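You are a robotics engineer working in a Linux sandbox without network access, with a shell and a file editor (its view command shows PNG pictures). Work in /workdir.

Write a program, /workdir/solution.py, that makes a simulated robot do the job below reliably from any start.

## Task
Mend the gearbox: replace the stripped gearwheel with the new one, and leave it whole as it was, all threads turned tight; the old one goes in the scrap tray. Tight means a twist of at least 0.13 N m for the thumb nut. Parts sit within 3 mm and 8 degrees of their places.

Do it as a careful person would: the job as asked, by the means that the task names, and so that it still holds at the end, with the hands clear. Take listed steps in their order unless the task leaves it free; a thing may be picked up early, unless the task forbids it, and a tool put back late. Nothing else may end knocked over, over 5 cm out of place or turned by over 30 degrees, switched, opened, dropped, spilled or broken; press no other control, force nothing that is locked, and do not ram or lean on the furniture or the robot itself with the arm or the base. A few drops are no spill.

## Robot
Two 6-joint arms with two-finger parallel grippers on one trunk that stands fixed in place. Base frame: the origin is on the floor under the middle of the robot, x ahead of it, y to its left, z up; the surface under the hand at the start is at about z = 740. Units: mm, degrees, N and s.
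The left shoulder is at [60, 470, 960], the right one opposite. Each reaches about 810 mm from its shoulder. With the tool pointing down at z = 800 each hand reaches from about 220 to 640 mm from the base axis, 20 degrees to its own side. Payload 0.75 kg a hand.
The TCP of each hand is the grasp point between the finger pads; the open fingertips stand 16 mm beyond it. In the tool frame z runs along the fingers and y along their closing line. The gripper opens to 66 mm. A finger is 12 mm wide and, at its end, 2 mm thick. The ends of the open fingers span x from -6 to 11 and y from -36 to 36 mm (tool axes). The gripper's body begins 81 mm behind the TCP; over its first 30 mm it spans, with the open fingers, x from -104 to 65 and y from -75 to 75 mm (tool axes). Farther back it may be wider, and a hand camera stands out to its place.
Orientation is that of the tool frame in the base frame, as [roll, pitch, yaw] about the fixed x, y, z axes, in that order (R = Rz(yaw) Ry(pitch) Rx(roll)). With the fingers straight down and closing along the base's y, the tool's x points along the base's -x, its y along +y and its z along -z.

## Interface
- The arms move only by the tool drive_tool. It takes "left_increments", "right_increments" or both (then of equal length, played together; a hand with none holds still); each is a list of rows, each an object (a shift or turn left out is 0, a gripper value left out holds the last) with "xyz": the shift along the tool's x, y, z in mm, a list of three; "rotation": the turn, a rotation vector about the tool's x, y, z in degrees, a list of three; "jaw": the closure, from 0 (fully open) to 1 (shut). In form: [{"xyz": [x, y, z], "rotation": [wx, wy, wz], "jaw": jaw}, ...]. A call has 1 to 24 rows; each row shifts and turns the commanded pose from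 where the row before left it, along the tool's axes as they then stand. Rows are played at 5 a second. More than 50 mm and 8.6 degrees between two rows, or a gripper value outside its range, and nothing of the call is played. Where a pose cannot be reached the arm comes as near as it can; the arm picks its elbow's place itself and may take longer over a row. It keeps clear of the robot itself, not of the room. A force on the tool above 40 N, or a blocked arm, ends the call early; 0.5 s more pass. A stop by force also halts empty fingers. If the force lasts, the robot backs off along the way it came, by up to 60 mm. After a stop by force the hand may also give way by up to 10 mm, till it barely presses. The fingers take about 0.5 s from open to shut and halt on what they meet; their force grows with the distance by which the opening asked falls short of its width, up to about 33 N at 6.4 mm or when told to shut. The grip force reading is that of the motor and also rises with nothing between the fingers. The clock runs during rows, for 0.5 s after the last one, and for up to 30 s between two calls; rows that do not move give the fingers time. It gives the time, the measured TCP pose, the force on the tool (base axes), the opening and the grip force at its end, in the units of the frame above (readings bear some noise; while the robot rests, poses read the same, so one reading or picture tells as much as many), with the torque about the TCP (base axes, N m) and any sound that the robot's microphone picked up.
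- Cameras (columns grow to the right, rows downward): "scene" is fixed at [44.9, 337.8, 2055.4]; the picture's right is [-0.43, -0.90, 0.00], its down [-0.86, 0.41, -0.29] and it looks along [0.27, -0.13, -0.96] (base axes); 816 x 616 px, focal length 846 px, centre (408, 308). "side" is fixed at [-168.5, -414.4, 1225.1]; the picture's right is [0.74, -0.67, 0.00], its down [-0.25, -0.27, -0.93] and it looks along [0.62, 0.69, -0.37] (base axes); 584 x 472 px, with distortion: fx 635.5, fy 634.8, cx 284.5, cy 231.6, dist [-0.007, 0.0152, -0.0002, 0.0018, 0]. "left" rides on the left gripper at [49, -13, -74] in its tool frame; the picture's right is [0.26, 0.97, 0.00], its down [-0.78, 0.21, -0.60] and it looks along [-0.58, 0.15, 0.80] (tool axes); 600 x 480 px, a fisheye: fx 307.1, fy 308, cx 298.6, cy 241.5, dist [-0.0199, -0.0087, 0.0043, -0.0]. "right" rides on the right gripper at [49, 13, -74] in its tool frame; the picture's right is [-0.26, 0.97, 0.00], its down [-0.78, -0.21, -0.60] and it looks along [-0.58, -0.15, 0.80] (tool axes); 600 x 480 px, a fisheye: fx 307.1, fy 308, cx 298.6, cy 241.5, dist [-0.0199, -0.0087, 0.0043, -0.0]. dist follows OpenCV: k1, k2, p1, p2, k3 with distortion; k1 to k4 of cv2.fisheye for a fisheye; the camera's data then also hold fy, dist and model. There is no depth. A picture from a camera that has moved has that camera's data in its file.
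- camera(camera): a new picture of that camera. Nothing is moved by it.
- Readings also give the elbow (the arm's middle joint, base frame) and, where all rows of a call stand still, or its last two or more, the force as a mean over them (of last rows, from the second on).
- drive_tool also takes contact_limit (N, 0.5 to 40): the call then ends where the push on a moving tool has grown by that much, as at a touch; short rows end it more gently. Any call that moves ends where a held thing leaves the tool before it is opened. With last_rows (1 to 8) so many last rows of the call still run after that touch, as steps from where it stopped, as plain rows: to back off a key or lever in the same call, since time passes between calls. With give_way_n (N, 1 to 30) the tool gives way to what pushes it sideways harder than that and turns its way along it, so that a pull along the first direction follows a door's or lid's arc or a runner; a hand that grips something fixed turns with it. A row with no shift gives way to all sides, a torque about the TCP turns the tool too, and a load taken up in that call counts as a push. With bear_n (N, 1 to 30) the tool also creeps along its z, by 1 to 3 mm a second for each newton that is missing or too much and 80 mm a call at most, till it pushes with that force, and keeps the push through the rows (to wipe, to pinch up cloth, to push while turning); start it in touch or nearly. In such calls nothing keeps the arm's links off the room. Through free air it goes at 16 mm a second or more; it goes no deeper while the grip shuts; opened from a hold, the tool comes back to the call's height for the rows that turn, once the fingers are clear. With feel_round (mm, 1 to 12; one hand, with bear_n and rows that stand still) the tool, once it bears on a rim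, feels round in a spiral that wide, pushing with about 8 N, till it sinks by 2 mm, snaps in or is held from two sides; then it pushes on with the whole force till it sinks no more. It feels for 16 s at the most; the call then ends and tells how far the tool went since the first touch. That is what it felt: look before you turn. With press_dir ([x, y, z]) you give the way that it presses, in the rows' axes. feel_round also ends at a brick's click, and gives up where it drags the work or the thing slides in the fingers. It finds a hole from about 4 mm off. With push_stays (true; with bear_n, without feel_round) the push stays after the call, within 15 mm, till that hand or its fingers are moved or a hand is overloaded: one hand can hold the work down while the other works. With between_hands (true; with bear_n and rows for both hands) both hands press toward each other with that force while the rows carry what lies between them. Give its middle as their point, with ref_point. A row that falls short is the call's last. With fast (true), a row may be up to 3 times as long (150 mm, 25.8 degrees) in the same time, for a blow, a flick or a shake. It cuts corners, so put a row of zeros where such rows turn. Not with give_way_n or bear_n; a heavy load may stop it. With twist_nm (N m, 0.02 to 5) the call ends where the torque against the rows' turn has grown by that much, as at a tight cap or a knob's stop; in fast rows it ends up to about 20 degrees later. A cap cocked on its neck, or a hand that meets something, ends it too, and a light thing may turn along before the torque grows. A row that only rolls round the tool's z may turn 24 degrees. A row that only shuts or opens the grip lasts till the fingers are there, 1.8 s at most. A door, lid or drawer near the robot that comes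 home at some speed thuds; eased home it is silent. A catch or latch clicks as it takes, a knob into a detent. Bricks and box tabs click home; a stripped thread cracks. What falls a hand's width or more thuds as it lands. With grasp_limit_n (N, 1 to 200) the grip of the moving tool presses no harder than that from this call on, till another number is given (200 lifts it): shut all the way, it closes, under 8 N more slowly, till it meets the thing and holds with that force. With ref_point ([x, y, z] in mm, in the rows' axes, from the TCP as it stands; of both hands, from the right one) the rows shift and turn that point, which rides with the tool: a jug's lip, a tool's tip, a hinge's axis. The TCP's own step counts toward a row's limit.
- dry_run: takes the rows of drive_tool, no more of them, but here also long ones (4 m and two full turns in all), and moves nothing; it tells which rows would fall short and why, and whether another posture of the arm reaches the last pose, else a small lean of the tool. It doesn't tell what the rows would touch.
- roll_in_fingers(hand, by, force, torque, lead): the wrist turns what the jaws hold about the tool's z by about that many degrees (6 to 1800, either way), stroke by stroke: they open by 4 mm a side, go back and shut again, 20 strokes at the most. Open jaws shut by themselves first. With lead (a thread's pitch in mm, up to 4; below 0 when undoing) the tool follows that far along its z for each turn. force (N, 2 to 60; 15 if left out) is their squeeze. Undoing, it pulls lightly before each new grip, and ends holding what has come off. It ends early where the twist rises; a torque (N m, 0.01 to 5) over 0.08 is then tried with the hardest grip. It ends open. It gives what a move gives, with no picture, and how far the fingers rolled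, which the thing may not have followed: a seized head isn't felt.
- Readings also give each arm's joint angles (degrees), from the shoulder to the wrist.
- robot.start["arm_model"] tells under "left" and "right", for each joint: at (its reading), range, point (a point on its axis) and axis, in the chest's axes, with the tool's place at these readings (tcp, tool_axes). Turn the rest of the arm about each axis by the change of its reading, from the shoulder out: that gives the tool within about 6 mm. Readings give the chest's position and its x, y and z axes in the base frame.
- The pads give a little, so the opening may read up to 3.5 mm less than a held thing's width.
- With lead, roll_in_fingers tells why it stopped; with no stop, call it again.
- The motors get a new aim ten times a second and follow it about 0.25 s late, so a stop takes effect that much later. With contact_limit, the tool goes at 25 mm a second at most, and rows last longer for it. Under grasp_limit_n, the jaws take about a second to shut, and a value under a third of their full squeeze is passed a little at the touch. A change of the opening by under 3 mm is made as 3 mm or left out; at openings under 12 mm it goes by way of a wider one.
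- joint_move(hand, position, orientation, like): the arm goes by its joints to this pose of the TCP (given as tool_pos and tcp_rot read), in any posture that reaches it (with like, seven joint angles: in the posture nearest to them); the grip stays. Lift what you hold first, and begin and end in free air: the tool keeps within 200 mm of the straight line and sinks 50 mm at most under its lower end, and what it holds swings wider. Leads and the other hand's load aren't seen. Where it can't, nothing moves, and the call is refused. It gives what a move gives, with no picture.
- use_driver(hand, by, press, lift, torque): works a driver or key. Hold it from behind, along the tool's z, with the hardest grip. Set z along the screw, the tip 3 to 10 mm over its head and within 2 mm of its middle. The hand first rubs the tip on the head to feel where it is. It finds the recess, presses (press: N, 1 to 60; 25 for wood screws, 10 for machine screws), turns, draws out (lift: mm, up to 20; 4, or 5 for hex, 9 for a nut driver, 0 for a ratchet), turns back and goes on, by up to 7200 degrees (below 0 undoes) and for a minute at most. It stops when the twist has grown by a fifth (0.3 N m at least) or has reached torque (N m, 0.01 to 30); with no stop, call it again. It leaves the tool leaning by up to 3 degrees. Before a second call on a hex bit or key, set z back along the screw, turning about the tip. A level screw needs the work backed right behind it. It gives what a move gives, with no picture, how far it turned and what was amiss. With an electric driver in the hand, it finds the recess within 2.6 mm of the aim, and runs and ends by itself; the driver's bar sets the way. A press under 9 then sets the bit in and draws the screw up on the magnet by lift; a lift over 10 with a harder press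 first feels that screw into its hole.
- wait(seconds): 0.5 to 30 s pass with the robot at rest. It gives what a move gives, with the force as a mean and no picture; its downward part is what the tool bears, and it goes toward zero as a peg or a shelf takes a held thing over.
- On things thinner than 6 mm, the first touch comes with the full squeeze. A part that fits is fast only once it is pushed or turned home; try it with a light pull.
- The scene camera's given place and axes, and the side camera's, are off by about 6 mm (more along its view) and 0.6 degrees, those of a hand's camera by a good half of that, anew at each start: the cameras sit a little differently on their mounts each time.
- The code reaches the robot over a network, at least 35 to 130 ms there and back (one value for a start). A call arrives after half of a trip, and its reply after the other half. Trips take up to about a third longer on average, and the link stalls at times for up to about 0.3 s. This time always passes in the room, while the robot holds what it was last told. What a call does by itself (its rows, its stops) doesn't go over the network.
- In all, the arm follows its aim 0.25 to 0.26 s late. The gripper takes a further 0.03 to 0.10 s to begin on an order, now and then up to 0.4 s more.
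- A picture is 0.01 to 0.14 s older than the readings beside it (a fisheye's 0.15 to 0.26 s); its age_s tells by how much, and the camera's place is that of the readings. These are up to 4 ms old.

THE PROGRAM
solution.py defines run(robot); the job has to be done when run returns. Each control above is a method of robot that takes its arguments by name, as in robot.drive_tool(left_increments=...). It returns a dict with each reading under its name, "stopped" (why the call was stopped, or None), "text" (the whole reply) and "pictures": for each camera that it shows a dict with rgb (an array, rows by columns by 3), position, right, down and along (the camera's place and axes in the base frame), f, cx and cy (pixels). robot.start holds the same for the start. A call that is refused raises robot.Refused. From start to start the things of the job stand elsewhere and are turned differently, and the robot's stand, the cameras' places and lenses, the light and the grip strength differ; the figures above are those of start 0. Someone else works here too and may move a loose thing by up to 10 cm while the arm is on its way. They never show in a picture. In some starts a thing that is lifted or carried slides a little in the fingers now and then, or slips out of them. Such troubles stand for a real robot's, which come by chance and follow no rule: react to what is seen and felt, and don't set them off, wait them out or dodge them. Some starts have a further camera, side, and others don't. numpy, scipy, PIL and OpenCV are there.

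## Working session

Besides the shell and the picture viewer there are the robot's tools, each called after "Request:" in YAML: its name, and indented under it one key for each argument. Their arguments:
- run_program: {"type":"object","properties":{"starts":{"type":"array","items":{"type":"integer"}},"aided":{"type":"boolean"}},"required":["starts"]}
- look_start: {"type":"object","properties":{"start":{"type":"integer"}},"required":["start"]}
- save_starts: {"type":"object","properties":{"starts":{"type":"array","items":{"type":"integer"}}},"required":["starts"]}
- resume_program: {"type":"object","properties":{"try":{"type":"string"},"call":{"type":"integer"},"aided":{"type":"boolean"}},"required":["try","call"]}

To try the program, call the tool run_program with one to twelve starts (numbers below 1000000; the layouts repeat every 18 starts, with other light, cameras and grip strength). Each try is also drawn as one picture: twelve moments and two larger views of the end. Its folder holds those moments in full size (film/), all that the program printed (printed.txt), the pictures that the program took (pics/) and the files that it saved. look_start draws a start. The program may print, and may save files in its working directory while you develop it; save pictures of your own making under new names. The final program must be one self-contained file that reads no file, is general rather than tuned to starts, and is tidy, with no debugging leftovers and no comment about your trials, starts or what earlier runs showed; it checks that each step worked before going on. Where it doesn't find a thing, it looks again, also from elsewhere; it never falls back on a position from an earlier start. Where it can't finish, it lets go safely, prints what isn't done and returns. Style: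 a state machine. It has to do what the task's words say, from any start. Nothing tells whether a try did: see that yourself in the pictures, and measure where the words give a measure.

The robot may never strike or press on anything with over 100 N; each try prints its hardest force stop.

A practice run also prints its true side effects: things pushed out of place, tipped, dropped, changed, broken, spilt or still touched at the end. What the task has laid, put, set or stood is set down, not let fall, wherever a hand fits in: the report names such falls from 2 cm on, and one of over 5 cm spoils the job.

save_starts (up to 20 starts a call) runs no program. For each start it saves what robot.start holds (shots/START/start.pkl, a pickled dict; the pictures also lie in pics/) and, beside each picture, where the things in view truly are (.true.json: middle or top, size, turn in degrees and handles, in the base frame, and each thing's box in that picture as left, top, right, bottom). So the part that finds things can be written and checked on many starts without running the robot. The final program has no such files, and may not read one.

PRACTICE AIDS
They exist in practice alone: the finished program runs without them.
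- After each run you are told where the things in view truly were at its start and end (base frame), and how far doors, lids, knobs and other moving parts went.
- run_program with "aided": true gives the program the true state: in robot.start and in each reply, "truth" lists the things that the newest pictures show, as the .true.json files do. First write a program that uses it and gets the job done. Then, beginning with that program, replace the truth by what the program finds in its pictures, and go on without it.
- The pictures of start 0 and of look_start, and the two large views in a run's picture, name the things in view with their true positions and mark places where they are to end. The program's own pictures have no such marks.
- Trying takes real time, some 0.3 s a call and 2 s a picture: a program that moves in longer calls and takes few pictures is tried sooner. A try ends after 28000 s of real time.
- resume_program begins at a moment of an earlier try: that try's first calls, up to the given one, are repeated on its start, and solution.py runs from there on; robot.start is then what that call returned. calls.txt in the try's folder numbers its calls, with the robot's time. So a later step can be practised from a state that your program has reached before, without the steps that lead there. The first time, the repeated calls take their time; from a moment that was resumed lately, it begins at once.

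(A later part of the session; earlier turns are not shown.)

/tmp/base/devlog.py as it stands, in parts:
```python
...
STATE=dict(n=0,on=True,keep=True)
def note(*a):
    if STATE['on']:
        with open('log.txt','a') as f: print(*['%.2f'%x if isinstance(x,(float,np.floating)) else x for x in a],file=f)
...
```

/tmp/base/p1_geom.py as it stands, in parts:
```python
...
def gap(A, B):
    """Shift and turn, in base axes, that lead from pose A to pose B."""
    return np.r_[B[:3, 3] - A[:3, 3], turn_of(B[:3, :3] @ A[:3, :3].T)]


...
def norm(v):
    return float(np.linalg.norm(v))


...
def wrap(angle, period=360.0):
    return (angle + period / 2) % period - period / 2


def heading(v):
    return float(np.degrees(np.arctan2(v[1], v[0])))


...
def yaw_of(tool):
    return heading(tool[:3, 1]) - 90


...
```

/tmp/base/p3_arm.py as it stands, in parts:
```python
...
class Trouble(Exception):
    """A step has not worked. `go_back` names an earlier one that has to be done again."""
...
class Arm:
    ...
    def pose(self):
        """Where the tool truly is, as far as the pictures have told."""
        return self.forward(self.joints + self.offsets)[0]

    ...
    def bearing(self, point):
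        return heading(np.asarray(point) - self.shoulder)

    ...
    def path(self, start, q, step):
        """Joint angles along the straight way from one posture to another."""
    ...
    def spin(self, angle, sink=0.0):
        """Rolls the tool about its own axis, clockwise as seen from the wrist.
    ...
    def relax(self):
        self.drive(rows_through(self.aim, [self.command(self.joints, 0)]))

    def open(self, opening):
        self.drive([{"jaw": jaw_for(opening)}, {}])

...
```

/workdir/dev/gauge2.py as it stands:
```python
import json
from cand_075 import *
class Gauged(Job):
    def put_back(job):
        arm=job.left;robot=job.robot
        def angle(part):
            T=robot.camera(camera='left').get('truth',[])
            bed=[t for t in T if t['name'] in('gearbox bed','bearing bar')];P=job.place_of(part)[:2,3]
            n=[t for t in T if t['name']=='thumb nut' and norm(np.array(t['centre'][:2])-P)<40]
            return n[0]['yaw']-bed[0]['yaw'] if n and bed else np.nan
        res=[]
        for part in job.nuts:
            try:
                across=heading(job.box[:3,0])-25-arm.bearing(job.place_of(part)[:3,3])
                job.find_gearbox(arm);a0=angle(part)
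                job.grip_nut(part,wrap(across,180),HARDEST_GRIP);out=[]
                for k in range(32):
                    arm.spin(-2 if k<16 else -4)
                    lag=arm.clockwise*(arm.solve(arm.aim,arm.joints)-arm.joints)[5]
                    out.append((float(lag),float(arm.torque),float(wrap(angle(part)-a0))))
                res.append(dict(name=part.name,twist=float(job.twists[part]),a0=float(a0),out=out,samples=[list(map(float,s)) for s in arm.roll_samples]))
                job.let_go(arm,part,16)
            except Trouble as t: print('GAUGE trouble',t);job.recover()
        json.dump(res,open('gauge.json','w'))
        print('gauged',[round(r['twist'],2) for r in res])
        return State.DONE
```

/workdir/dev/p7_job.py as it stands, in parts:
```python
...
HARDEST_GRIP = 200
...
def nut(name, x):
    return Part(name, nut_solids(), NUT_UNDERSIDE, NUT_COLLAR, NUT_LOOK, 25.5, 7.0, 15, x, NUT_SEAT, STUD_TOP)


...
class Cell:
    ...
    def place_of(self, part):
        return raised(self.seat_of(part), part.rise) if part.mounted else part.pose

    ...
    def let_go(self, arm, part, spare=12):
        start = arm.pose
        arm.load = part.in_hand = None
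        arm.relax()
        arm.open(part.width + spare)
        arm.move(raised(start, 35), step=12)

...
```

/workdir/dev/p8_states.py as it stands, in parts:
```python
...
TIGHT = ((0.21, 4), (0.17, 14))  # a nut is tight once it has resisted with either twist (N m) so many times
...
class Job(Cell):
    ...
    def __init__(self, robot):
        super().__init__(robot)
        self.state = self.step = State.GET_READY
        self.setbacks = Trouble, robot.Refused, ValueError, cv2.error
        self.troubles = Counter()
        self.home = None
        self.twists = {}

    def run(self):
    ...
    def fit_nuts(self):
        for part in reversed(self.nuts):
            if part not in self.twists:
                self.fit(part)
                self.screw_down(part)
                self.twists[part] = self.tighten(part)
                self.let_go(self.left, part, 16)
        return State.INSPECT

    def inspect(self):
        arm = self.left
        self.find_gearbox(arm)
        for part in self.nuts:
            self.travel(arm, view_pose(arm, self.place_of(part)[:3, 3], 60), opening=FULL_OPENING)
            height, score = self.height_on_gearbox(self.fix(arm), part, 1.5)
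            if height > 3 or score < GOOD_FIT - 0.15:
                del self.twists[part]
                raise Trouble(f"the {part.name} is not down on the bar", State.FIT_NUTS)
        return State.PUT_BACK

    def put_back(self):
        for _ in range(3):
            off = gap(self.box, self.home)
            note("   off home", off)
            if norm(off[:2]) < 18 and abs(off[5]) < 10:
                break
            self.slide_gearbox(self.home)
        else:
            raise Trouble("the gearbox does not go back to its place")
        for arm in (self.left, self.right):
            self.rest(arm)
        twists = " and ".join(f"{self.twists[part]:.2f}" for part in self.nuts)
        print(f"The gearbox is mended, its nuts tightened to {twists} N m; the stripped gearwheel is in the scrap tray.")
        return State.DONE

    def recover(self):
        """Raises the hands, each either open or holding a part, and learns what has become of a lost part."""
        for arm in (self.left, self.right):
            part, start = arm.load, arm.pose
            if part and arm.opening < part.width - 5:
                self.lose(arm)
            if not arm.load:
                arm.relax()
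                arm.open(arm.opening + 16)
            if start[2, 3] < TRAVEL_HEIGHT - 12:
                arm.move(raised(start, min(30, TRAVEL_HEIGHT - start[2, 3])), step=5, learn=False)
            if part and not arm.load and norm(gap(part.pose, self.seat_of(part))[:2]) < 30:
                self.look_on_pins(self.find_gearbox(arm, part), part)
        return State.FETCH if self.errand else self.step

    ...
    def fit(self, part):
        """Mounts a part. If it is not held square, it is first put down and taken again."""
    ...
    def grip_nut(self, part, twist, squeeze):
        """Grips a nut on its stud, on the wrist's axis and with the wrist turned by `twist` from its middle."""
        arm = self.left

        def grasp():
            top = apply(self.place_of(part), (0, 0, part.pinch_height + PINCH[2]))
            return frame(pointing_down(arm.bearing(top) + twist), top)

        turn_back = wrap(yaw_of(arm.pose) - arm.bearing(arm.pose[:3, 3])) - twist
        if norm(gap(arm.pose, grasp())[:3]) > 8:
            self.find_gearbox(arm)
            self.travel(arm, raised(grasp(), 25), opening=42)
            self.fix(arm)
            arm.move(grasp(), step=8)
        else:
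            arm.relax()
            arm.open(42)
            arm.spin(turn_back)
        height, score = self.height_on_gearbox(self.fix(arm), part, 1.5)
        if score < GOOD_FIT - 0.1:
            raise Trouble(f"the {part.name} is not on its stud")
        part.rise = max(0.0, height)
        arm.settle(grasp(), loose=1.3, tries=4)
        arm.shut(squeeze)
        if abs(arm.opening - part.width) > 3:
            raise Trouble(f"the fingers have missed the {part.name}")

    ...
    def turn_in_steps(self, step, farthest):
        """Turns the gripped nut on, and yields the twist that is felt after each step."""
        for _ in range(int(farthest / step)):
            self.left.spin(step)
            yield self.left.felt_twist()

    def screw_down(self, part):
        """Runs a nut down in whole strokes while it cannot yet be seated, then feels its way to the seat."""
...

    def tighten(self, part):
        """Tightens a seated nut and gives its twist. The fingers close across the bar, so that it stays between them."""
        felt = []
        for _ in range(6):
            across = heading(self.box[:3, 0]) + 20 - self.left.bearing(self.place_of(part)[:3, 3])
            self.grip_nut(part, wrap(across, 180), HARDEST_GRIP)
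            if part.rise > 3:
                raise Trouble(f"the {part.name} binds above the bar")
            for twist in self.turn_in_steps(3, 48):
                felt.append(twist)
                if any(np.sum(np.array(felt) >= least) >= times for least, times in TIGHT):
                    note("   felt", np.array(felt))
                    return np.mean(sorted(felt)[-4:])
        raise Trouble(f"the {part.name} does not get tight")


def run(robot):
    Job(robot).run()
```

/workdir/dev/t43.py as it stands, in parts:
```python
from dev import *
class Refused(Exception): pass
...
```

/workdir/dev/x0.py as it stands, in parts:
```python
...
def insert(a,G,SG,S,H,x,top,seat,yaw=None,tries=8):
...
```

```bash
cd /workdir/dev; mkdir -p old/v075; cp p?_*.py old/v075/; grep -n "^from\|^import" p1_geom.py; python - <<'EOF'
s=open('p8_states.py').read()
def rep(a,b):
    global s
    assert s.count(a)==1,a
    s=s.replace(a,b)
rep('''        self.twists = {}
''','''        self.twists = {part: [] for part in self.nuts}  # what each nut has resisted with while being tightened
''')
rep('''            if part not in self.twists:
                self.fit(part)
                self.screw_down(part)
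                self.twists[part] = self.tighten(part)
                self.let_go(self.left, part, 16)
''','''            if not self.is_tight(part):
                self.fit(part)
                self.screw_down(part)
                self.tighten(part)
''')
rep('''                del self.twists[part]
''','''                self.twists[part].clear()
''')
rep('''f"{self.twists[part]:.2f}" for part in self.nuts)''','''f"{np.mean(sorted(felt)[-4:]):.2f}" for felt in self.twists.values())''')
rep('''        turn_back = wrap(yaw_of(arm.pose) - arm.bearing(arm.pose[:3, 3])) - twist
        if norm''','''        arm.relax()
        arm.open(42)
        if norm''')
rep('''            arm.relax()
            arm.open(42)
            arm.spin(turn_back)
''','''            arm.spin(wrap(yaw_of(arm.pose) - arm.bearing(arm.pose[:3, 3])) - twist)
''')
a=s.index('    def tighten(');b=s.index('\n\ndef run(robot)')
s=s[:a]+'''    def is_tight(self, part):
        return any(sum(twist >= least for twist in self.twists[part]) >= times for least, times in TIGHT)

    def tighten(self, part):
        """Tightens a seated nut. The fingers close across the bar, so that it stays between them.

        A stroke ends early if the hand is drawn aside, by fingers that walk off the nut or a gearbox that turns along.
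        """
        arm = self.left
        for _ in range(6):
            across = heading(self.box[:3, 0]) + 20 - arm.bearing(self.place_of(part)[:3, 3])
            self.grip_nut(part, wrap(across, 180), HARDEST_GRIP)
            if part.rise > 3:
                raise Trouble(f"the {part.name} binds above the bar")
            start = arm.pose
            for twist in self.turn_in_steps(3, 48):
                self.twists[part].append(twist)
                note("   felt", twist, gap(start, arm.pose)[:3], arm.opening)
                if self.is_tight(part):
                    return self.let_go(arm, part, 16)
                if norm(gap(start, arm.pose)[:3]) > 5:
                    break
        raise Trouble(f"the {part.name} does not get tight")
'''+s[b:]
open('p8_states.py','w').write(s)
g=open('gauge2.py').read()
g=g.replace('from cand_075 import *','from dev import *').replace('float(job.twists[part])','float(np.mean(sorted(job.twists[part])[-4:]))').replace('range(32)','range(28)')
open('gauge2.py','w').write(g)
EOF
diff old/v075/p8_states.py p8_states.py; python build.py; cp ../solution.py cand_076.py
cat > ../solution.py <<'EOF'
import sys;sys.path.insert(0,'/workdir/dev')
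import gauge2,devlog
def run(robot):
    devlog.STATE['keep']=False
    gauge2.Gauged(gauge2.Rob(robot)).run()
EOF
python -c "import gauge2"; grep -n "def pose" -A6 p3_arm.py
```

```text
1:import cv2
2:import numpy as np
3:from scipy.spatial.transform import Rotation
5:from devlog import note, snap, record, TRUTH
38c38
<         self.twists = {}
---
>         self.twists = {part: [] for part in self.nuts}  # what each nut has resisted with while being tightened
148c148
<             if part not in self.twists:
---
>             if not self.is_tight(part):
151,152c151
<                 self.twists[part] = self.tighten(part)
<                 self.let_go(self.left, part, 16)
---
>                 self.tighten(part)
162c161
<                 del self.twists[part]
---
>                 self.twists[part].clear()
177c176
<         twists = " and ".join(f"{self.twists[part]:.2f}" for part in self.nuts)
---
>         twists = " and ".join(f"{np.mean(sorted(felt)[-4:]):.2f}" for felt in self.twists.values())
315c314,315
<         turn_back = wrap(yaw_of(arm.pose) - arm.bearing(arm.pose[:3, 3])) - twist
---
>         arm.relax()
>         arm.open(42)
322,324c322
<             arm.relax()
<             arm.open(42)
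<             arm.spin(turn_back)
---
>             arm.spin(wrap(yaw_of(arm.pose) - arm.bearing(arm.pose[:3, 3])) - twist)
366a365,367
>     def is_tight(self, part):
>         return any(sum(twist >= least for twist in self.twists[part]) >= times for least, times in TIGHT)
> 
368,369c369,373
<         """Tightens a seated nut and gives its twist. The fingers close across the bar, so that it stays between them."""
<         felt = []
---
>         """Tightens a seated nut. The fingers close across the bar, so that it stays between them.
> 
>         A stroke ends early if the hand is drawn aside, by fingers that walk off the nut or a gearbox that turns along.
>         """
>         arm = self.left
371c375
<             across = heading(self.box[:3, 0]) + 20 - self.left.bearing(self.place_of(part)[:3, 3])
---
>             across = heading(self.box[:3, 0]) + 20 - arm.bearing(self.place_of(part)[:3, 3])
374a379
>             start = arm.pose
376,379c381,386
<                 felt.append(twist)
<                 if any(np.sum(np.array(felt) >= least) >= times for least, times in TIGHT):
<                     note("   felt", np.array(felt))
<                     return np.mean(sorted(felt)[-4:])
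---
>                 self.twists[part].append(twist)
>                 note("   felt", twist, gap(start, arm.pose)[:3], arm.opening)
>                 if self.is_tight(part):
>                     return self.let_go(arm, part, 16)
>                 if norm(gap(start, arm.pose)[:3]) > 5:
>                     break
/workdir/solution.py 2121 lines
119:    def pose(self):
120-        """Where the tool truly is, as far as the pictures have told."""
121-        return self.forward(self.joints + self.offsets)[0]
122-
123-    def correct(self, seen):
124-        """Sets the joints' offsets so that the tool has the height and the lean at which it was seen."""
125-        for _ in range(3):
```

Request:
run_program:
  starts: [188,190,193,194,196,198,200,204,205,206,208,210]
  aided: true

```text
start 188: the program ran to its end; ended at 1160 s after 791 calls; force stops 0; side effects: none; picture: runs/076_start188/film.png
truly, at the start (base frame, mm): gearbox bed middle [427.0, 67.0, 799.0], turned -89.0 degrees; idler gear middle [427.0, 84.0, 809.0], turned -89.0 degrees; gearwheel middle [412.0, 219.0, 757.0], turned -49.0 degrees; bearing bar middle [427.0, 67.0, 831.0], turned -89.0 degrees; thumb nut middle [426.0, 129.0, 843.0], turned -89.0 degrees; thumb nut middle [429.0, 5.0, 843.0], turned -89.0 degrees; stripped gearwheel middle [428.0, 50.0, 817.0], turned -89.0 degrees; scrap top [472.0, -93.0, 753.0], turned 166.0 degrees; scrap tray middle [472.0, -93.0, 760.0], turned 166.0 degrees; gearbox work board middle [430.0, 40.0, 744.0], turned -92.0 degrees; gearbox leaflet middle [722.0, 84.0, 873.0], turned -83.0 degrees
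truly, at the end (base frame, mm): gearbox bed middle [389.0, 86.0, 799.0], turned -110.0 degrees; idler gear middle [395.0, 102.0, 809.0], turned -110.0 degrees; gearwheel middle [384.0, 70.0, 817.0], turned -64.0 degrees; bearing bar middle [390.0, 86.0, 831.0], turned -110.0 degrees; thumb nut middle [410.0, 144.0, 843.0], turned 166.0 degrees; thumb nut middle [368.0, 28.0, 843.0], turned -171.0 degrees; stripped gearwheel middle [474.0, -93.0, 761.0], turned -96.0 degrees; scrap top [473.0, -92.0, 753.0], turned 166.0 degrees; gearbox work board middle [430.0, 40.0, 744.0], turned -92.0 degrees; scrap tray middle [473.0, -92.0, 760.0], turned 166.0 degrees; blue club t-shirt middle [514.0, -415.0, 775.0], its own corners (two of the hem, then the upper outer ends) [[538.0, -475.0, 741.0], [491.0, -424.0, 741.0], [525.0, -309.0, 741.0], [553.0, -390.0, 741.0]], the middle of its top edge [536.0, -399.0, 817.0], 17% lying open; gearbox leaflet middle [722.0, 84.0, 873.0], turned -83.0 degrees
gauged [0.25, 0.24]

start 190: the program ran to its end; ended at 1229 s after 898 calls; force stops 0; side effects: none; picture: runs/076_start190/film.png
truly, at the start (base frame, mm): gearbox bed middle [412.0, 80.0, 799.0], turned -68.0 degrees; idler gear middle [406.0, 96.0, 809.0], turned -68.0 degrees; gearwheel middle [543.0, 60.0, 757.0], turned -173.0 degrees; bearing bar middle [412.0, 80.0, 831.0], turned -68.0 degrees; thumb nut middle [389.0, 138.0, 843.0], turned -68.0 degrees; thumb nut middle [435.0, 23.0, 843.0], turned -68.0 degrees; stripped gearwheel middle [419.0, 65.0, 817.0], turned -68.0 degrees; scrap top [448.0, -94.0, 753.0], turned 33.0 degrees; scrap tray middle [448.0, -94.0, 760.0], turned 33.0 degrees; gearbox work board middle [431.0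, 47.0, 744.0], turned -95.0 degrees; blue club t-shirt middle [514.0, -415.0, 775.0], its own corners (two of the hem, then the upper outer ends) [[538.0, -475.0, 741.0], [491.0, -424.0, 741.0], [525.0, -309.0, 741.0], [553.0, -390.0, 741.0]], the middle of its top edge [536.0, -399.0, 817.0], 17% lying open; gearbox leaflet middle [765.0, 44.0, 873.0], turned -86.0 degrees
truly, at the end (base frame, mm): gearbox bed middle [367.0, 96.0, 799.0], turned -87.0 degrees; idler gear middle [366.0, 113.0, 809.0], turned -86.0 degrees; gearwheel middle [368.0, 79.0, 817.0], turned 172.0 degrees; bearing bar middle [367.0, 97.0, 831.0], turned -87.0 degrees; thumb nut middle [363.0, 158.0, 843.0], turned -79.0 degrees; thumb nut middle [370.0, 34.0, 843.0], turned -127.0 degrees; stripped gearwheel middle [448.0, -97.0, 761.0], turned -119.0 degrees; scrap top [448.0, -94.0, 753.0], turned 33.0 degrees; gearbox work board middle [431.0, 47.0, 744.0], turned -95.0 degrees; scrap tray middle [448.0, -94.0, 760.0], turned 33.0 degrees; blue club t-shirt middle [514.0, -415.0, 775.0], its own corners (two of the hem, then the upper outer ends) [[538.0, -475.0, 741.0], [491.0, -424.0, 741.0], [525.0, -309.0, 741.0], [553.0, -390.0, 741.0]], the middle of its top edge [536.0, -399.0, 817.0], 17% lying open; gearbox leaflet middle [765.0, 44.0, 873.0], turned -86.0 degrees
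While screwing the thumb nuts tight: the left thumb nut does not get tight.
gauged [0.27, 0.28]

start 193: the program ran to its end; ended at 1274 s after 827 calls; force stops 0; side effects: none; picture: runs/076_start193/film.png
truly, at the start (base frame, mm): gearbox bed middle [386.0, -7.0, 799.0], turned -121.0 degrees; idler gear middle [395.0, 7.0, 809.0], turned -121.0 degrees; gearwheel middle [422.0, 206.0, 757.0], turned 141.0 degrees; bearing bar middle [386.0, -7.0, 831.0], turned -121.0 degrees; thumb nut middle [418.0, 46.0, 843.0], turned -121.0 degrees; thumb nut middle [354.0, -61.0, 843.0], turned -121.0 degrees; stripped gearwheel middle [377.0, -22.0, 817.0], turned -121.0 degrees; scrap top [395.0, -168.0, 753.0], turned 6.0 degrees; scrap tray middle [395.0, -168.0, 760.0], turned 6.0 degrees; gearbox work board middle [421.0, -18.0, 744.0], turned -91.0 degrees
truly, at the end (base frame, mm): gearbox bed middle [376.0, 62.0, 799.0], turned -125.0 degrees; idler gear middle [386.0, 76.0, 809.0], turned -125.0 degrees; gearwheel middle [366.0, 48.0, 817.0], turned 34.0 degrees; bearing bar middle [376.0, 62.0, 831.0], turned -125.0 degrees; thumb nut middle [412.0, 113.0, 843.0], turned 65.0 degrees; thumb nut middle [341.0, 11.0, 843.0], turned 152.0 degrees; stripped gearwheel middle [396.0, -166.0, 761.0], turned -139.0 degrees; scrap top [396.0, -169.0, 753.0], turned 6.0 degrees; gearbox work board middle [422.0, -20.0, 744.0], turned -91.0 degrees; scrap tray middle [396.0, -169.0, 760.0], turned 6.0 degrees; blue club t-shirt middle [464.0, -465.0, 775.0], its own corners (two of the hem, then the upper outer ends) [[489.0, -525.0, 741.0], [441.0, -474.0, 741.0], [475.0, -359.0, 741.0], [503.0, -440.0, 741.0]], the middle of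 its top edge [486.0, -449.0, 817.0], 17% lying open; gearbox leaflet middle [684.0, 8.0, 873.0], turned -83.0 degrees
While fitting the new gearwheel: the new gearwheel sits askew in the fingers.
!! 289 stopped in row 6 (left hand): the held thing left the tool; the commanded pose is now the  []
While fitting the new gearwheel: the left arm was stopped: stopped in row 6 (left hand): the held thing left the tool; the commanded pose is now the measured one.
gauged [0.21, 0.24]

start 194: the program ran to its end; ended at 1245 s after 876 calls; force stops 0; side effects: none; picture: runs/076_start194/film.png
truly, at the start (base frame, mm): gearbox bed middle [368.0, 118.0, 799.0], turned -82.0 degrees; idler gear middle [366.0, 135.0, 809.0], turned -82.0 degrees; gearwheel middle [478.0, 288.0, 757.0], turned 34.0 degrees; bearing bar middle [368.0, 118.0, 831.0], turned -82.0 degrees; thumb nut middle [360.0, 180.0, 843.0], turned -82.0 degrees; thumb nut middle [376.0, 57.0, 843.0], turned -82.0 degrees; stripped gearwheel middle [370.0, 102.0, 817.0], turned -82.0 degrees; scrap top [500.0, -20.0, 753.0], turned -113.0 degrees; gearbox work board middle [416.0, 57.0, 744.0], turned -88.0 degrees; scrap tray middle [500.0, -20.0, 760.0], turned -113.0 degrees
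truly, at the end (base frame, mm): gearbox bed middle [360.0, 122.0, 799.0], turned -86.0 degrees; idler gear middle [359.0, 138.0, 809.0], turned -87.0 degrees; gearwheel middle [361.0, 104.0, 817.0], turned 137.0 degrees; bearing bar middle [360.0, 122.0, 831.0], turned -86.0 degrees; thumb nut middle [356.0, 183.0, 843.0], turned 101.0 degrees; thumb nut middle [364.0, 60.0, 843.0], turned 147.0 degrees; stripped gearwheel middle [491.0, -32.0, 761.0], turned -140.0 degrees; scrap top [501.0, -27.0, 753.0], turned -112.0 degrees; gearbox work board middle [417.0, 57.0, 744.0], turned -88.0 degrees; scrap tray middle [501.0, -27.0, 760.0], turned -112.0 degrees; blue club t-shirt middle [564.0, -465.0, 775.0], its own corners (two of the hem, then the upper outer ends) [[589.0, -524.0, 741.0], [541.0, -474.0, 741.0], [575.0, -359.0, 741.0], [603.0, -440.0, 741.0]], the middle of its top edge [586.0, -449.0, 817.0], 17% lying open; gearbox leaflet middle [801.0, 23.0, 873.0], turned -84.0 degrees
gauged [0.23, 0.23]

start 196: the program ran to its end; ended at 1065 s after 713 calls; force stops 0; side effects: none; picture: runs/076_start196/film.png
truly, at the start (base frame, mm): gearbox bed middle [355.0, 87.0, 799.0], turned -70.0 degrees; idler gear middle [349.0, 103.0, 809.0], turned -70.0 degrees; gearwheel middle [410.0, 245.0, 757.0], turned 40.0 degrees; bearing bar middle [355.0, 87.0, 831.0], turned -70.0 degrees; thumb nut middle [334.0, 146.0, 843.0], turned -70.0 degrees; thumb nut middle [376.0, 29.0, 843.0], turned -70.0 degrees; stripped gearwheel middle [361.0, 71.0, 817.0], turned -70.0 degrees; scrap top [349.0, -108.0, 753.0], turned -14.0 degrees; scrap tray middle [349.0, -108.0, 760.0], turned -14.0 degrees; gearbox work board middle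 [325.0, 53.0, 744.0], turned -87.0 degrees; gearbox leaflet middle [662.0, 47.0, 873.0], turned -85.0 degrees; blue club t-shirt middle [464.0, -415.0, 775.0], its own corners (two of the hem, then the upper outer ends) [[488.0, -475.0, 741.0], [441.0, -424.0, 741.0], [475.0, -309.0, 741.0], [503.0, -390.0, 741.0]], the middle of its top edge [486.0, -399.0, 817.0], 17% lying open
truly, at the end (base frame, mm): gearbox bed middle [351.0, 92.0, 799.0], turned -74.0 degrees; idler gear middle [346.0, 109.0, 809.0], turned -74.0 degrees; gearwheel middle [355.0, 76.0, 817.0], turned 152.0 degrees; bearing bar middle [350.0, 93.0, 831.0], turned -74.0 degrees; thumb nut middle [334.0, 152.0, 843.0], turned -20.0 degrees; thumb nut middle [367.0, 33.0, 843.0], turned -47.0 degrees; stripped gearwheel middle [343.0, -96.0, 761.0], turned -50.0 degrees; scrap top [350.0, -108.0, 753.0], turned -14.0 degrees; gearbox work board middle [325.0, 53.0, 744.0], turned -87.0 degrees; scrap tray middle [350.0, -108.0, 760.0], turned -14.0 degrees; blue club t-shirt middle [464.0, -415.0, 775.0], its own corners (two of the hem, then the upper outer ends) [[488.0, -475.0, 741.0], [441.0, -424.0, 741.0], [475.0, -309.0, 741.0], [503.0, -390.0, 741.0]], the middle of its top edge [486.0, -399.0, 817.0], 17% lying open; gearbox leaflet middle [662.0, 47.0, 873.0], turned -85.0 degrees
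gauged [0.23, 0.23]

start 198: the program ran to its end; ended at 1013 s after 686 calls; force stops 0; side effects: none; picture: runs/076_start198/film.png
truly, at the start (base frame, mm): gearbox bed middle [357.0, 122.0, 799.0], turned -65.0 degrees; idler gear middle [350.0, 137.0, 809.0], turned -65.0 degrees; gearwheel middle [414.0, 327.0, 757.0], turned 135.0 degrees; bearing bar middle [357.0, 122.0, 831.0], turned -65.0 degrees; thumb nut middle [330.0, 178.0, 843.0], turned -65.0 degrees; thumb nut middle [383.0, 66.0, 843.0], turned -65.0 degrees; stripped gearwheel middle [364.0, 106.0, 817.0], turned -65.0 degrees; scrap top [445.0, -42.0, 753.0], turned 149.0 degrees; scrap tray middle [445.0, -42.0, 760.0], turned 149.0 degrees; gearbox work board middle [388.0, 107.0, 744.0], turned -81.0 degrees; gearbox leaflet middle [704.0, 207.0, 873.0], turned -97.0 degrees
truly, at the end (base frame, mm): gearbox bed middle [354.0, 126.0, 799.0], turned -69.0 degrees; idler gear middle [348.0, 141.0, 809.0], turned -69.0 degrees; gearwheel middle [360.0, 110.0, 817.0], turned 164.0 degrees; bearing bar middle [354.0, 125.0, 831.0], turned -69.0 degrees; thumb nut middle [331.0, 183.0, 843.0], turned -87.0 degrees; thumb nut middle [376.0, 68.0, 843.0], turned -58.0 degrees; stripped gearwheel middle [438.0, -32.0, 761.0], turned -69.0 degrees; scrap top [446.0, -42.0, 753.0], turned 149.0 degrees; gearbox work board middle [389.0, 106.0, 744.0], turned -81.0 degrees; scrap tray middle [446.0, -42.0, 760.0], turned 149.0 degrees; blue club t-shirt middle [514.0, -415.0, 775.0], its own corners (two of the hem, then the upper outer ends) [[538.0, -475.0, 741.0], [491.0, -424.0, 741.0], [525.0, -309.0, 741.0], [553.0, -390.0, 741.0]], the middle of its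 top edge [536.0, -399.0, 817.0], 17% lying open; gearbox leaflet middle [704.0, 207.0, 873.0], turned -97.0 degrees
gauged [0.29, 0.24]

start 200: the program ran to its end; ended at 1037 s after 691 calls; force stops 0; side effects: none; picture: runs/076_start200/film.png
truly, at the start (base frame, mm): gearbox bed middle [351.0, 24.0, 799.0], turned -75.0 degrees; idler gear middle [346.0, 41.0, 809.0], turned -75.0 degrees; gearwheel middle [490.0, 142.0, 757.0], turned -158.0 degrees; bearing bar middle [351.0, 24.0, 831.0], turned -75.0 degrees; thumb nut middle [334.0, 84.0, 843.0], turned -75.0 degrees; thumb nut middle [367.0, -35.0, 843.0], turned -75.0 degrees; stripped gearwheel middle [355.0, 8.0, 817.0], turned -75.0 degrees; scrap top [417.0, -156.0, 753.0], turned -91.0 degrees; scrap tray middle [417.0, -156.0, 760.0], turned -91.0 degrees; gearbox work board middle [381.0, 13.0, 744.0], turned -91.0 degrees; gearbox leaflet middle [665.0, 92.0, 873.0], turned -95.0 degrees; blue club t-shirt middle [464.0, -465.0, 775.0], its own corners (two of the hem, then the upper outer ends) [[489.0, -525.0, 741.0], [441.0, -474.0, 741.0], [475.0, -359.0, 741.0], [503.0, -440.0, 741.0]], the middle of its top edge [486.0, -449.0, 817.0], 17% lying open
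truly, at the end (base frame, mm): gearbox bed middle [328.0, 77.0, 799.0], turned -81.0 degrees; idler gear middle [325.0, 94.0, 809.0], turned -81.0 degrees; gearwheel middle [330.0, 61.0, 817.0], turned -46.0 degrees; bearing bar middle [328.0, 77.0, 831.0], turned -80.0 degrees; thumb nut middle [318.0, 139.0, 843.0], turned -100.0 degrees; thumb nut middle [338.0, 16.0, 843.0], turned -79.0 degrees; stripped gearwheel middle [412.0, -157.0, 761.0], turned -111.0 degrees; scrap top [419.0, -157.0, 753.0], turned -91.0 degrees; gearbox work board middle [381.0, 14.0, 744.0], turned -91.0 degrees; scrap tray middle [419.0, -157.0, 760.0], turned -91.0 degrees; blue club t-shirt middle [464.0, -465.0, 775.0], its own corners (two of the hem, then the upper outer ends) [[489.0, -525.0, 741.0], [441.0, -474.0, 741.0], [475.0, -359.0, 741.0], [503.0, -440.0, 741.0]], the middle of its top edge [486.0, -449.0, 817.0], 17% lying open; gearbox leaflet middle [665.0, 92.0, 873.0], turned -95.0 degrees
gauged [0.25, 0.24]

start 204: the program ran to its end; ended at 1290 s after 873 calls; force stops 0; side effects: none; picture: runs/076_start204/film.png
truly, at the start (base frame, mm): gearbox bed middle [466.0, 35.0, 799.0], turned -96.0 degrees; idler gear middle [467.0, 52.0, 809.0], turned -96.0 degrees; gearwheel middle [356.0, 112.0, 757.0], turned -20.0 degrees; bearing bar middle [466.0, 35.0, 831.0], turned -96.0 degrees; thumb nut middle [472.0, 97.0, 843.0], turned -96.0 degrees; thumb nut middle [459.0, -26.0, 843.0], turned -96.0 degrees; stripped gearwheel middle [464.0, 18.0, 817.0], turned -96.0 degrees; scrap top [442.0, -119.0, 753.0], turned -114.0 degrees; scrap tray middle [442.0, -119.0, 760.0], turned -114.0 degrees; gearbox work board middle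 [426.0, 32.0, 744.0], turned -98.0 degrees
truly, at the end (base frame, mm): gearbox bed middle [400.0, 84.0, 799.0], turned -126.0 degrees; idler gear middle [410.0, 98.0, 809.0], turned -126.0 degrees; gearwheel middle [390.0, 71.0, 817.0], turned -78.0 degrees; bearing bar middle [400.0, 85.0, 831.0], turned -126.0 degrees; thumb nut middle [437.0, 135.0, 843.0], turned -163.0 degrees; thumb nut middle [364.0, 34.0, 843.0], turned 126.0 degrees; stripped gearwheel middle [440.0, -122.0, 761.0], turned -142.0 degrees; scrap top [443.0, -119.0, 753.0], turned -114.0 degrees; gearbox work board middle [427.0, 32.0, 744.0], turned -98.0 degrees; scrap tray middle [443.0, -119.0, 760.0], turned -114.0 degrees; blue club t-shirt middle [564.0, -465.0, 775.0], its own corners (two of the hem, then the upper outer ends) [[588.0, -525.0, 741.0], [541.0, -474.0, 741.0], [575.0, -359.0, 741.0], [603.0, -440.0, 741.0]], the middle of its top edge [586.0, -449.0, 817.0], 17% lying open; gearbox leaflet middle [781.0, 115.0, 873.0], turned -99.0 degrees
!! 223 stopped in row 11 (left hand): the held thing left the tool; the commanded pose is now the []
While taking the bearing bar off: the left arm was stopped: stopped in row 11 (left hand): the held thing left the tool; the commanded pose is now the measured one.
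While screwing the thumb nuts tight: the right thumb nut is not where it was.
gauged [0.22, 0.2]

start 205: the program ran to its end; ended at 1040 s after 690 calls; force stops 0; side effects: none; picture: runs/076_start205/film.png
truly, at the start (base frame, mm): gearbox bed middle [347.0, 99.0, 799.0], turned -55.0 degrees; idler gear middle [337.0, 112.0, 809.0], turned -55.0 degrees; gearwheel middle [501.0, 230.0, 757.0], turned -21.0 degrees; bearing bar middle [347.0, 99.0, 831.0], turned -55.0 degrees; thumb nut middle [311.0, 149.0, 843.0], turned -55.0 degrees; thumb nut middle [383.0, 48.0, 843.0], turned -55.0 degrees; stripped gearwheel middle [357.0, 85.0, 817.0], turned -55.0 degrees; scrap top [341.0, -84.0, 753.0], turned 92.0 degrees; scrap tray middle [341.0, -84.0, 760.0], turned 92.0 degrees; gearbox work board middle [352.0, 70.0, 744.0], turned -101.0 degrees; gearbox leaflet middle [696.0, 15.0, 873.0], turned -96.0 degrees
truly, at the end (base frame, mm): gearbox bed middle [343.0, 113.0, 799.0], turned -58.0 degrees; idler gear middle [334.0, 127.0, 809.0], turned -58.0 degrees; gearwheel middle [352.0, 98.0, 817.0], turned 26.0 degrees; bearing bar middle [343.0, 113.0, 831.0], turned -58.0 degrees; thumb nut middle [310.0, 166.0, 843.0], turned -76.0 degrees; thumb nut middle [375.0, 60.0, 843.0], turned -48.0 degrees; stripped gearwheel middle [336.0, -75.0, 761.0], turned -65.0 degrees; scrap top [341.0, -85.0, 753.0], turned 92.0 degrees; gearbox work board middle [352.0, 70.0, 744.0], turned -101.0 degrees; scrap tray middle [341.0, -85.0, 760.0], turned 92.0 degrees; blue club t-shirt middle [464.0, -465.0, 775.0], its own corners (two of the hem, then the upper outer ends) [[488.0, -525.0, 741.0], [441.0, -474.0, 741.0],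 [475.0, -359.0, 741.0], [503.0, -440.0, 741.0]], the middle of its top edge [486.0, -449.0, 817.0], 17% lying open; gearbox leaflet middle [696.0, 15.0, 873.0], turned -96.0 degrees
gauged [0.26, 0.24]

start 206: the program ran to its end; ended at 1160 s after 776 calls; force stops 0; side effects: none; picture: runs/076_start206/film.png
truly, at the start (base frame, mm): gearbox bed middle [427.0, 67.0, 799.0], turned -89.0 degrees; idler gear middle [427.0, 84.0, 809.0], turned -89.0 degrees; gearwheel middle [412.0, 219.0, 757.0], turned -49.0 degrees; bearing bar middle [427.0, 67.0, 831.0], turned -89.0 degrees; thumb nut middle [426.0, 129.0, 843.0], turned -89.0 degrees; thumb nut middle [429.0, 5.0, 843.0], turned -89.0 degrees; stripped gearwheel middle [428.0, 50.0, 817.0], turned -89.0 degrees; scrap top [472.0, -93.0, 753.0], turned 166.0 degrees; scrap tray middle [472.0, -93.0, 760.0], turned 166.0 degrees; gearbox work board middle [430.0, 40.0, 744.0], turned -92.0 degrees
truly, at the end (base frame, mm): gearbox bed middle [362.0, 99.0, 799.0], turned -87.0 degrees; idler gear middle [361.0, 116.0, 809.0], turned -87.0 degrees; gearwheel middle [363.0, 82.0, 817.0], turned 140.0 degrees; bearing bar middle [362.0, 99.0, 831.0], turned -87.0 degrees; thumb nut middle [359.0, 161.0, 843.0], turned -32.0 degrees; thumb nut middle [366.0, 37.0, 843.0], turned -149.0 degrees; stripped gearwheel middle [472.0, -96.0, 761.0], turned -131.0 degrees; scrap top [472.0, -93.0, 753.0], turned 166.0 degrees; gearbox work board middle [430.0, 40.0, 744.0], turned -93.0 degrees; scrap tray middle [472.0, -93.0, 760.0], turned 166.0 degrees; blue club t-shirt middle [514.0, -415.0, 775.0], its own corners (two of the hem, then the upper outer ends) [[538.0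, -475.0, 741.0], [491.0, -424.0, 741.0], [525.0, -309.0, 741.0], [553.0, -390.0, 741.0]], the middle of its top edge [536.0, -399.0, 817.0], 17% lying open; gearbox leaflet middle [722.0, 84.0, 873.0], turned -83.0 degrees
While screwing the thumb nuts tight: the left thumb nut is not where it was.
gauged [0.23, 0.23]

start 208: the program ran to its end; ended at 1236 s after 862 calls; force stops 0; side effects: none; picture: runs/076_start208/film.png
truly, at the start (base frame, mm): gearbox bed middle [412.0, 81.0, 799.0], turned -68.0 degrees; idler gear middle [406.0, 96.0, 809.0], turned -68.0 degrees; gearwheel middle [543.0, 60.0, 757.0], turned -173.0 degrees; bearing bar middle [412.0, 81.0, 831.0], turned -68.0 degrees; thumb nut middle [389.0, 138.0, 843.0], turned -68.0 degrees; thumb nut middle [435.0, 23.0, 843.0], turned -68.0 degrees; stripped gearwheel middle [419.0, 65.0, 817.0], turned -68.0 degrees; scrap top [448.0, -94.0, 753.0], turned 33.0 degrees; scrap tray middle [448.0, -94.0, 760.0], turned 33.0 degrees; gearbox work board middle [431.0, 48.0, 744.0], turned -95.0 degrees; blue club t-shirt middle [514.0, -415.0, 775.0], its own corners (two of the hem, then the upper outer ends) [[539.0, -474.0, 741.0], [491.0, -424.0, 741.0], [525.0, -309.0, 741.0], [553.0, -390.0, 741.0]], the middle of its top edge [536.0, -399.0, 817.0], 17% lying open
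truly, at the end (base frame, mm): gearbox bed middle [380.0, 95.0, 799.0], turned -104.0 degrees; idler gear middle [384.0, 112.0, 809.0], turned -104.0 degrees; gearwheel middle [376.0, 79.0, 817.0], turned -107.0 degrees; bearing bar middle [379.0, 95.0, 831.0], turned -104.0 degrees; thumb nut middle [395.0, 155.0, 843.0], turned 173.0 degrees; thumb nut middle [364.0, 35.0, 843.0], turned 174.0 degrees; stripped gearwheel middle [447.0, -95.0, 761.0], turned -115.0 degrees; scrap top [449.0, -95.0, 753.0], turned 33.0 degrees; gearbox work board middle [432.0, 46.0, 744.0], turned -95.0 degrees; scrap tray middle [449.0, -95.0, 760.0], turned 33.0 degrees; blue club t-shirt middle [514.0, -415.0, 775.0], its own corners (two of the hem, then the upper outer ends) [[539.0, -474.0, 741.0], [491.0, -424.0, 741.0], [525.0, -309.0, 741.0], [553.0, -390.0, 741.0]], the middle of its top edge [536.0, -399.0, 817.0], 17% lying open; gearbox leaflet middle [765.0, 44.0, 873.0], turned -86.0 degrees
While fitting the new gearwheel: the new gearwheel is not where it was.
gauged [0.23, 0.25]

start 210: the program ran to its end; ended at 1340 s after 988 calls; force stops 0; side effects: none; picture: runs/076_start210/film.png
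truly, at the start (base frame, mm): gearbox bed middle [384.0, 77.0, 799.0], turned -83.0 degrees; idler gear middle [382.0, 94.0, 809.0], turned -83.0 degrees; gearwheel middle [411.0, 267.0, 757.0], turned 91.0 degrees; bearing bar middle [384.0, 77.0, 831.0], turned -83.0 degrees; thumb nut middle [377.0, 139.0, 843.0], turned -83.0 degrees; thumb nut middle [392.0, 15.0, 843.0], turned -83.0 degrees; stripped gearwheel middle [386.0, 60.0, 817.0], turned -83.0 degrees; scrap top [398.0, -131.0, 753.0], turned -100.0 degrees; scrap tray middle [398.0, -131.0, 760.0], turned -100.0 degrees; gearbox work board middle [389.0, 42.0, 744.0], turned -100.0 degrees; gearbox leaflet middle [671.0, 192.0, 873.0], turned -90.0 degrees; tape measure middle [650.0, 604.0, 773.0], turned -115.0 degrees; enamel mug middle [750.0, 514.0, 780.0], turned -40.0 degrees; blue club t-shirt middle [464.0, -415.0, 775.0], its own corners (two of the hem, then the upper outer ends) [[488.0, -475.0, 741.0], [441.0, -424.0, 741.0], [475.0, -309.0, 741.0], [503.0, -390.0, 741.0]], the middle of its top edge [486.0, -399.0, 817.0], 17% lying open
truly, at the end (base frame, mm): gearbox bed middle [374.0, 92.0, 799.0], turned -94.0 degrees; idler gear middle [376.0, 109.0, 809.0], turned -94.0 degrees; gearwheel middle [373.0, 76.0, 817.0], turned 30.0 degrees; bearing bar middle [374.0, 92.0, 831.0], turned -94.0 degrees; thumb nut middle [379.0, 154.0, 843.0], turned -177.0 degrees; thumb nut middle [370.0, 31.0, 843.0], turned 19.0 degrees; stripped gearwheel middle [398.0, -130.0, 761.0], turned -116.0 degrees; scrap top [399.0, -131.0, 753.0], turned -100.0 degrees; gearbox work board middle [390.0, 41.0, 744.0], turned -100.0 degrees; scrap tray middle [399.0, -131.0, 760.0], turned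 -100.0 degrees; blue club t-shirt middle [464.0, -415.0, 775.0], its own corners (two of the hem, then the upper outer ends) [[488.0, -475.0, 741.0], [441.0, -424.0, 741.0], [475.0, -309.0, 741.0], [503.0, -390.0, 741.0]], the middle of its top edge [486.0, -399.0, 817.0], 17% lying open; gearbox leaflet middle [671.0, 192.0, 873.0], turned -90.0 degrees
gauged [0.22, 0.23]
```

```bash
cd /workdir; cp dev/cand_076.py solution.py; wc -l solution.py; python dev/t47.py 076 2>&1 | tail -60
```

```text
2120 solution.py
188 left  printed 0.25  seat at 28.0 deg  slope 0.0073  friction 0.038  undo twist 0.204  k 0.142 end 78 rms 0.021
188 right printed 0.24  seat at 35.0 deg  slope 0.0045  friction 0.068  undo twist 0.159  k 0.138 end 61 rms 0.030
190 left  printed 0.27  seat at 33.0 deg  slope 0.0070  friction 0.091  undo twist 0.232  k 0.130 end 77 rms 0.016
190 right printed 0.28  seat at 32.0 deg  slope 0.0068  friction 0.054  undo twist 0.216  k 0.130 end 81 rms 0.023
193 left  printed 0.21  seat at 34.0 deg  slope 0.0054  friction 0.043  undo twist 0.182  k 0.137 end 52 rms 0.029
193 right printed 0.24  seat at 43.0 deg  slope 0.0044  friction 0.053  undo twist 0.191  k 0.136 end 63 rms 0.027
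194 left  printed 0.23  seat at 43.5 deg  slope 0.0054  friction 0.045  undo twist 0.234  k 0.139 end 66 rms 0.027
194 right printed 0.23  seat at 29.5 deg  slope 0.0071  friction 0.042  undo twist 0.211  k 0.138 end 55 rms 0.015
196 left  printed 0.23  seat at 32.0 deg  slope 0.0081  friction 0.044  undo twist 0.258  k 0.135 end 62 rms 0.027
196 right printed 0.23  seat at 33.0 deg  slope 0.0061  friction 0.059  undo twist 0.203  k 0.129 end 73 rms 0.022
198 left  printed 0.29  seat at 35.0 deg  slope 0.0070  friction 0.032  undo twist 0.243  k 0.146 end 72 rms 0.030
198 right printed 0.24  seat at 35.0 deg  slope 0.0062  friction 0.037  undo twist 0.217  k 0.146 end 77 rms 0.027
200 left  printed 0.25  seat at 24.0 deg  slope 0.0093  friction 0.061  undo twist 0.222  k 0.133 end 79 rms 0.032
200 right printed 0.24  seat at 31.0 deg  slope 0.0066  friction 0.081  undo twist 0.205  k 0.136 end 78 rms 0.024
204 left  printed 0.22  seat at 41.0 deg  slope 0.0041  friction 0.053  undo twist 0.168  k 0.138 end 45 rms 0.009
204 right printed 0.20  seat at 46.0 deg  slope 0.0042  friction 0.022  undo twist 0.194  k 0.139 end 58 rms 0.024
205 left  printed 0.26  seat at 33.0 deg  slope 0.0065  friction 0.072  undo twist 0.214  k 0.136 end 77 rms 0.020
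205 right printed 0.24  seat at 22.0 deg  slope 0.0097  friction 0.070  undo twist 0.214  k 0.142 end 68 rms 0.028
206 left  printed 0.23  seat at 31.5 deg  slope 0.0063  friction 0.065  undo twist 0.199  k 0.135 end 74 rms 0.022
206 right printed 0.23  seat at 34.0 deg  slope 0.0045  friction 0.056  undo twist 0.154  k 0.138 end 70 rms 0.031
208 left  printed 0.23  seat at 35.0 deg  slope 0.0054  friction 0.063  undo twist 0.188  k 0.141 end 55 rms 0.036
208 right printed 0.25  seat at 34.5 deg  slope 0.0059  friction 0.039  undo twist 0.203  k 0.140 end 50 rms 0.007
210 left  printed 0.22  seat at 22.5 deg  slope 0.0088  friction 0.100  undo twist 0.199  k 0.137 end 37 rms 0.016
210 right printed 0.23  seat at 29.5 deg  slope 0.0081  friction 0.056  undo twist 0.238  k 0.138 end 49 rms 0.019
mean [2.39800e-01 3.32083e+01 6.40000e-03 5.60000e-02 2.06200e-01] 
sd [2.0700e-02 5.8895e+00 1.5000e-03 1.8000e-02 2.5000e-02] 
min [2.050e-01 2.200e+01 4.100e-03 2.210e-02 1.542e-01]
```

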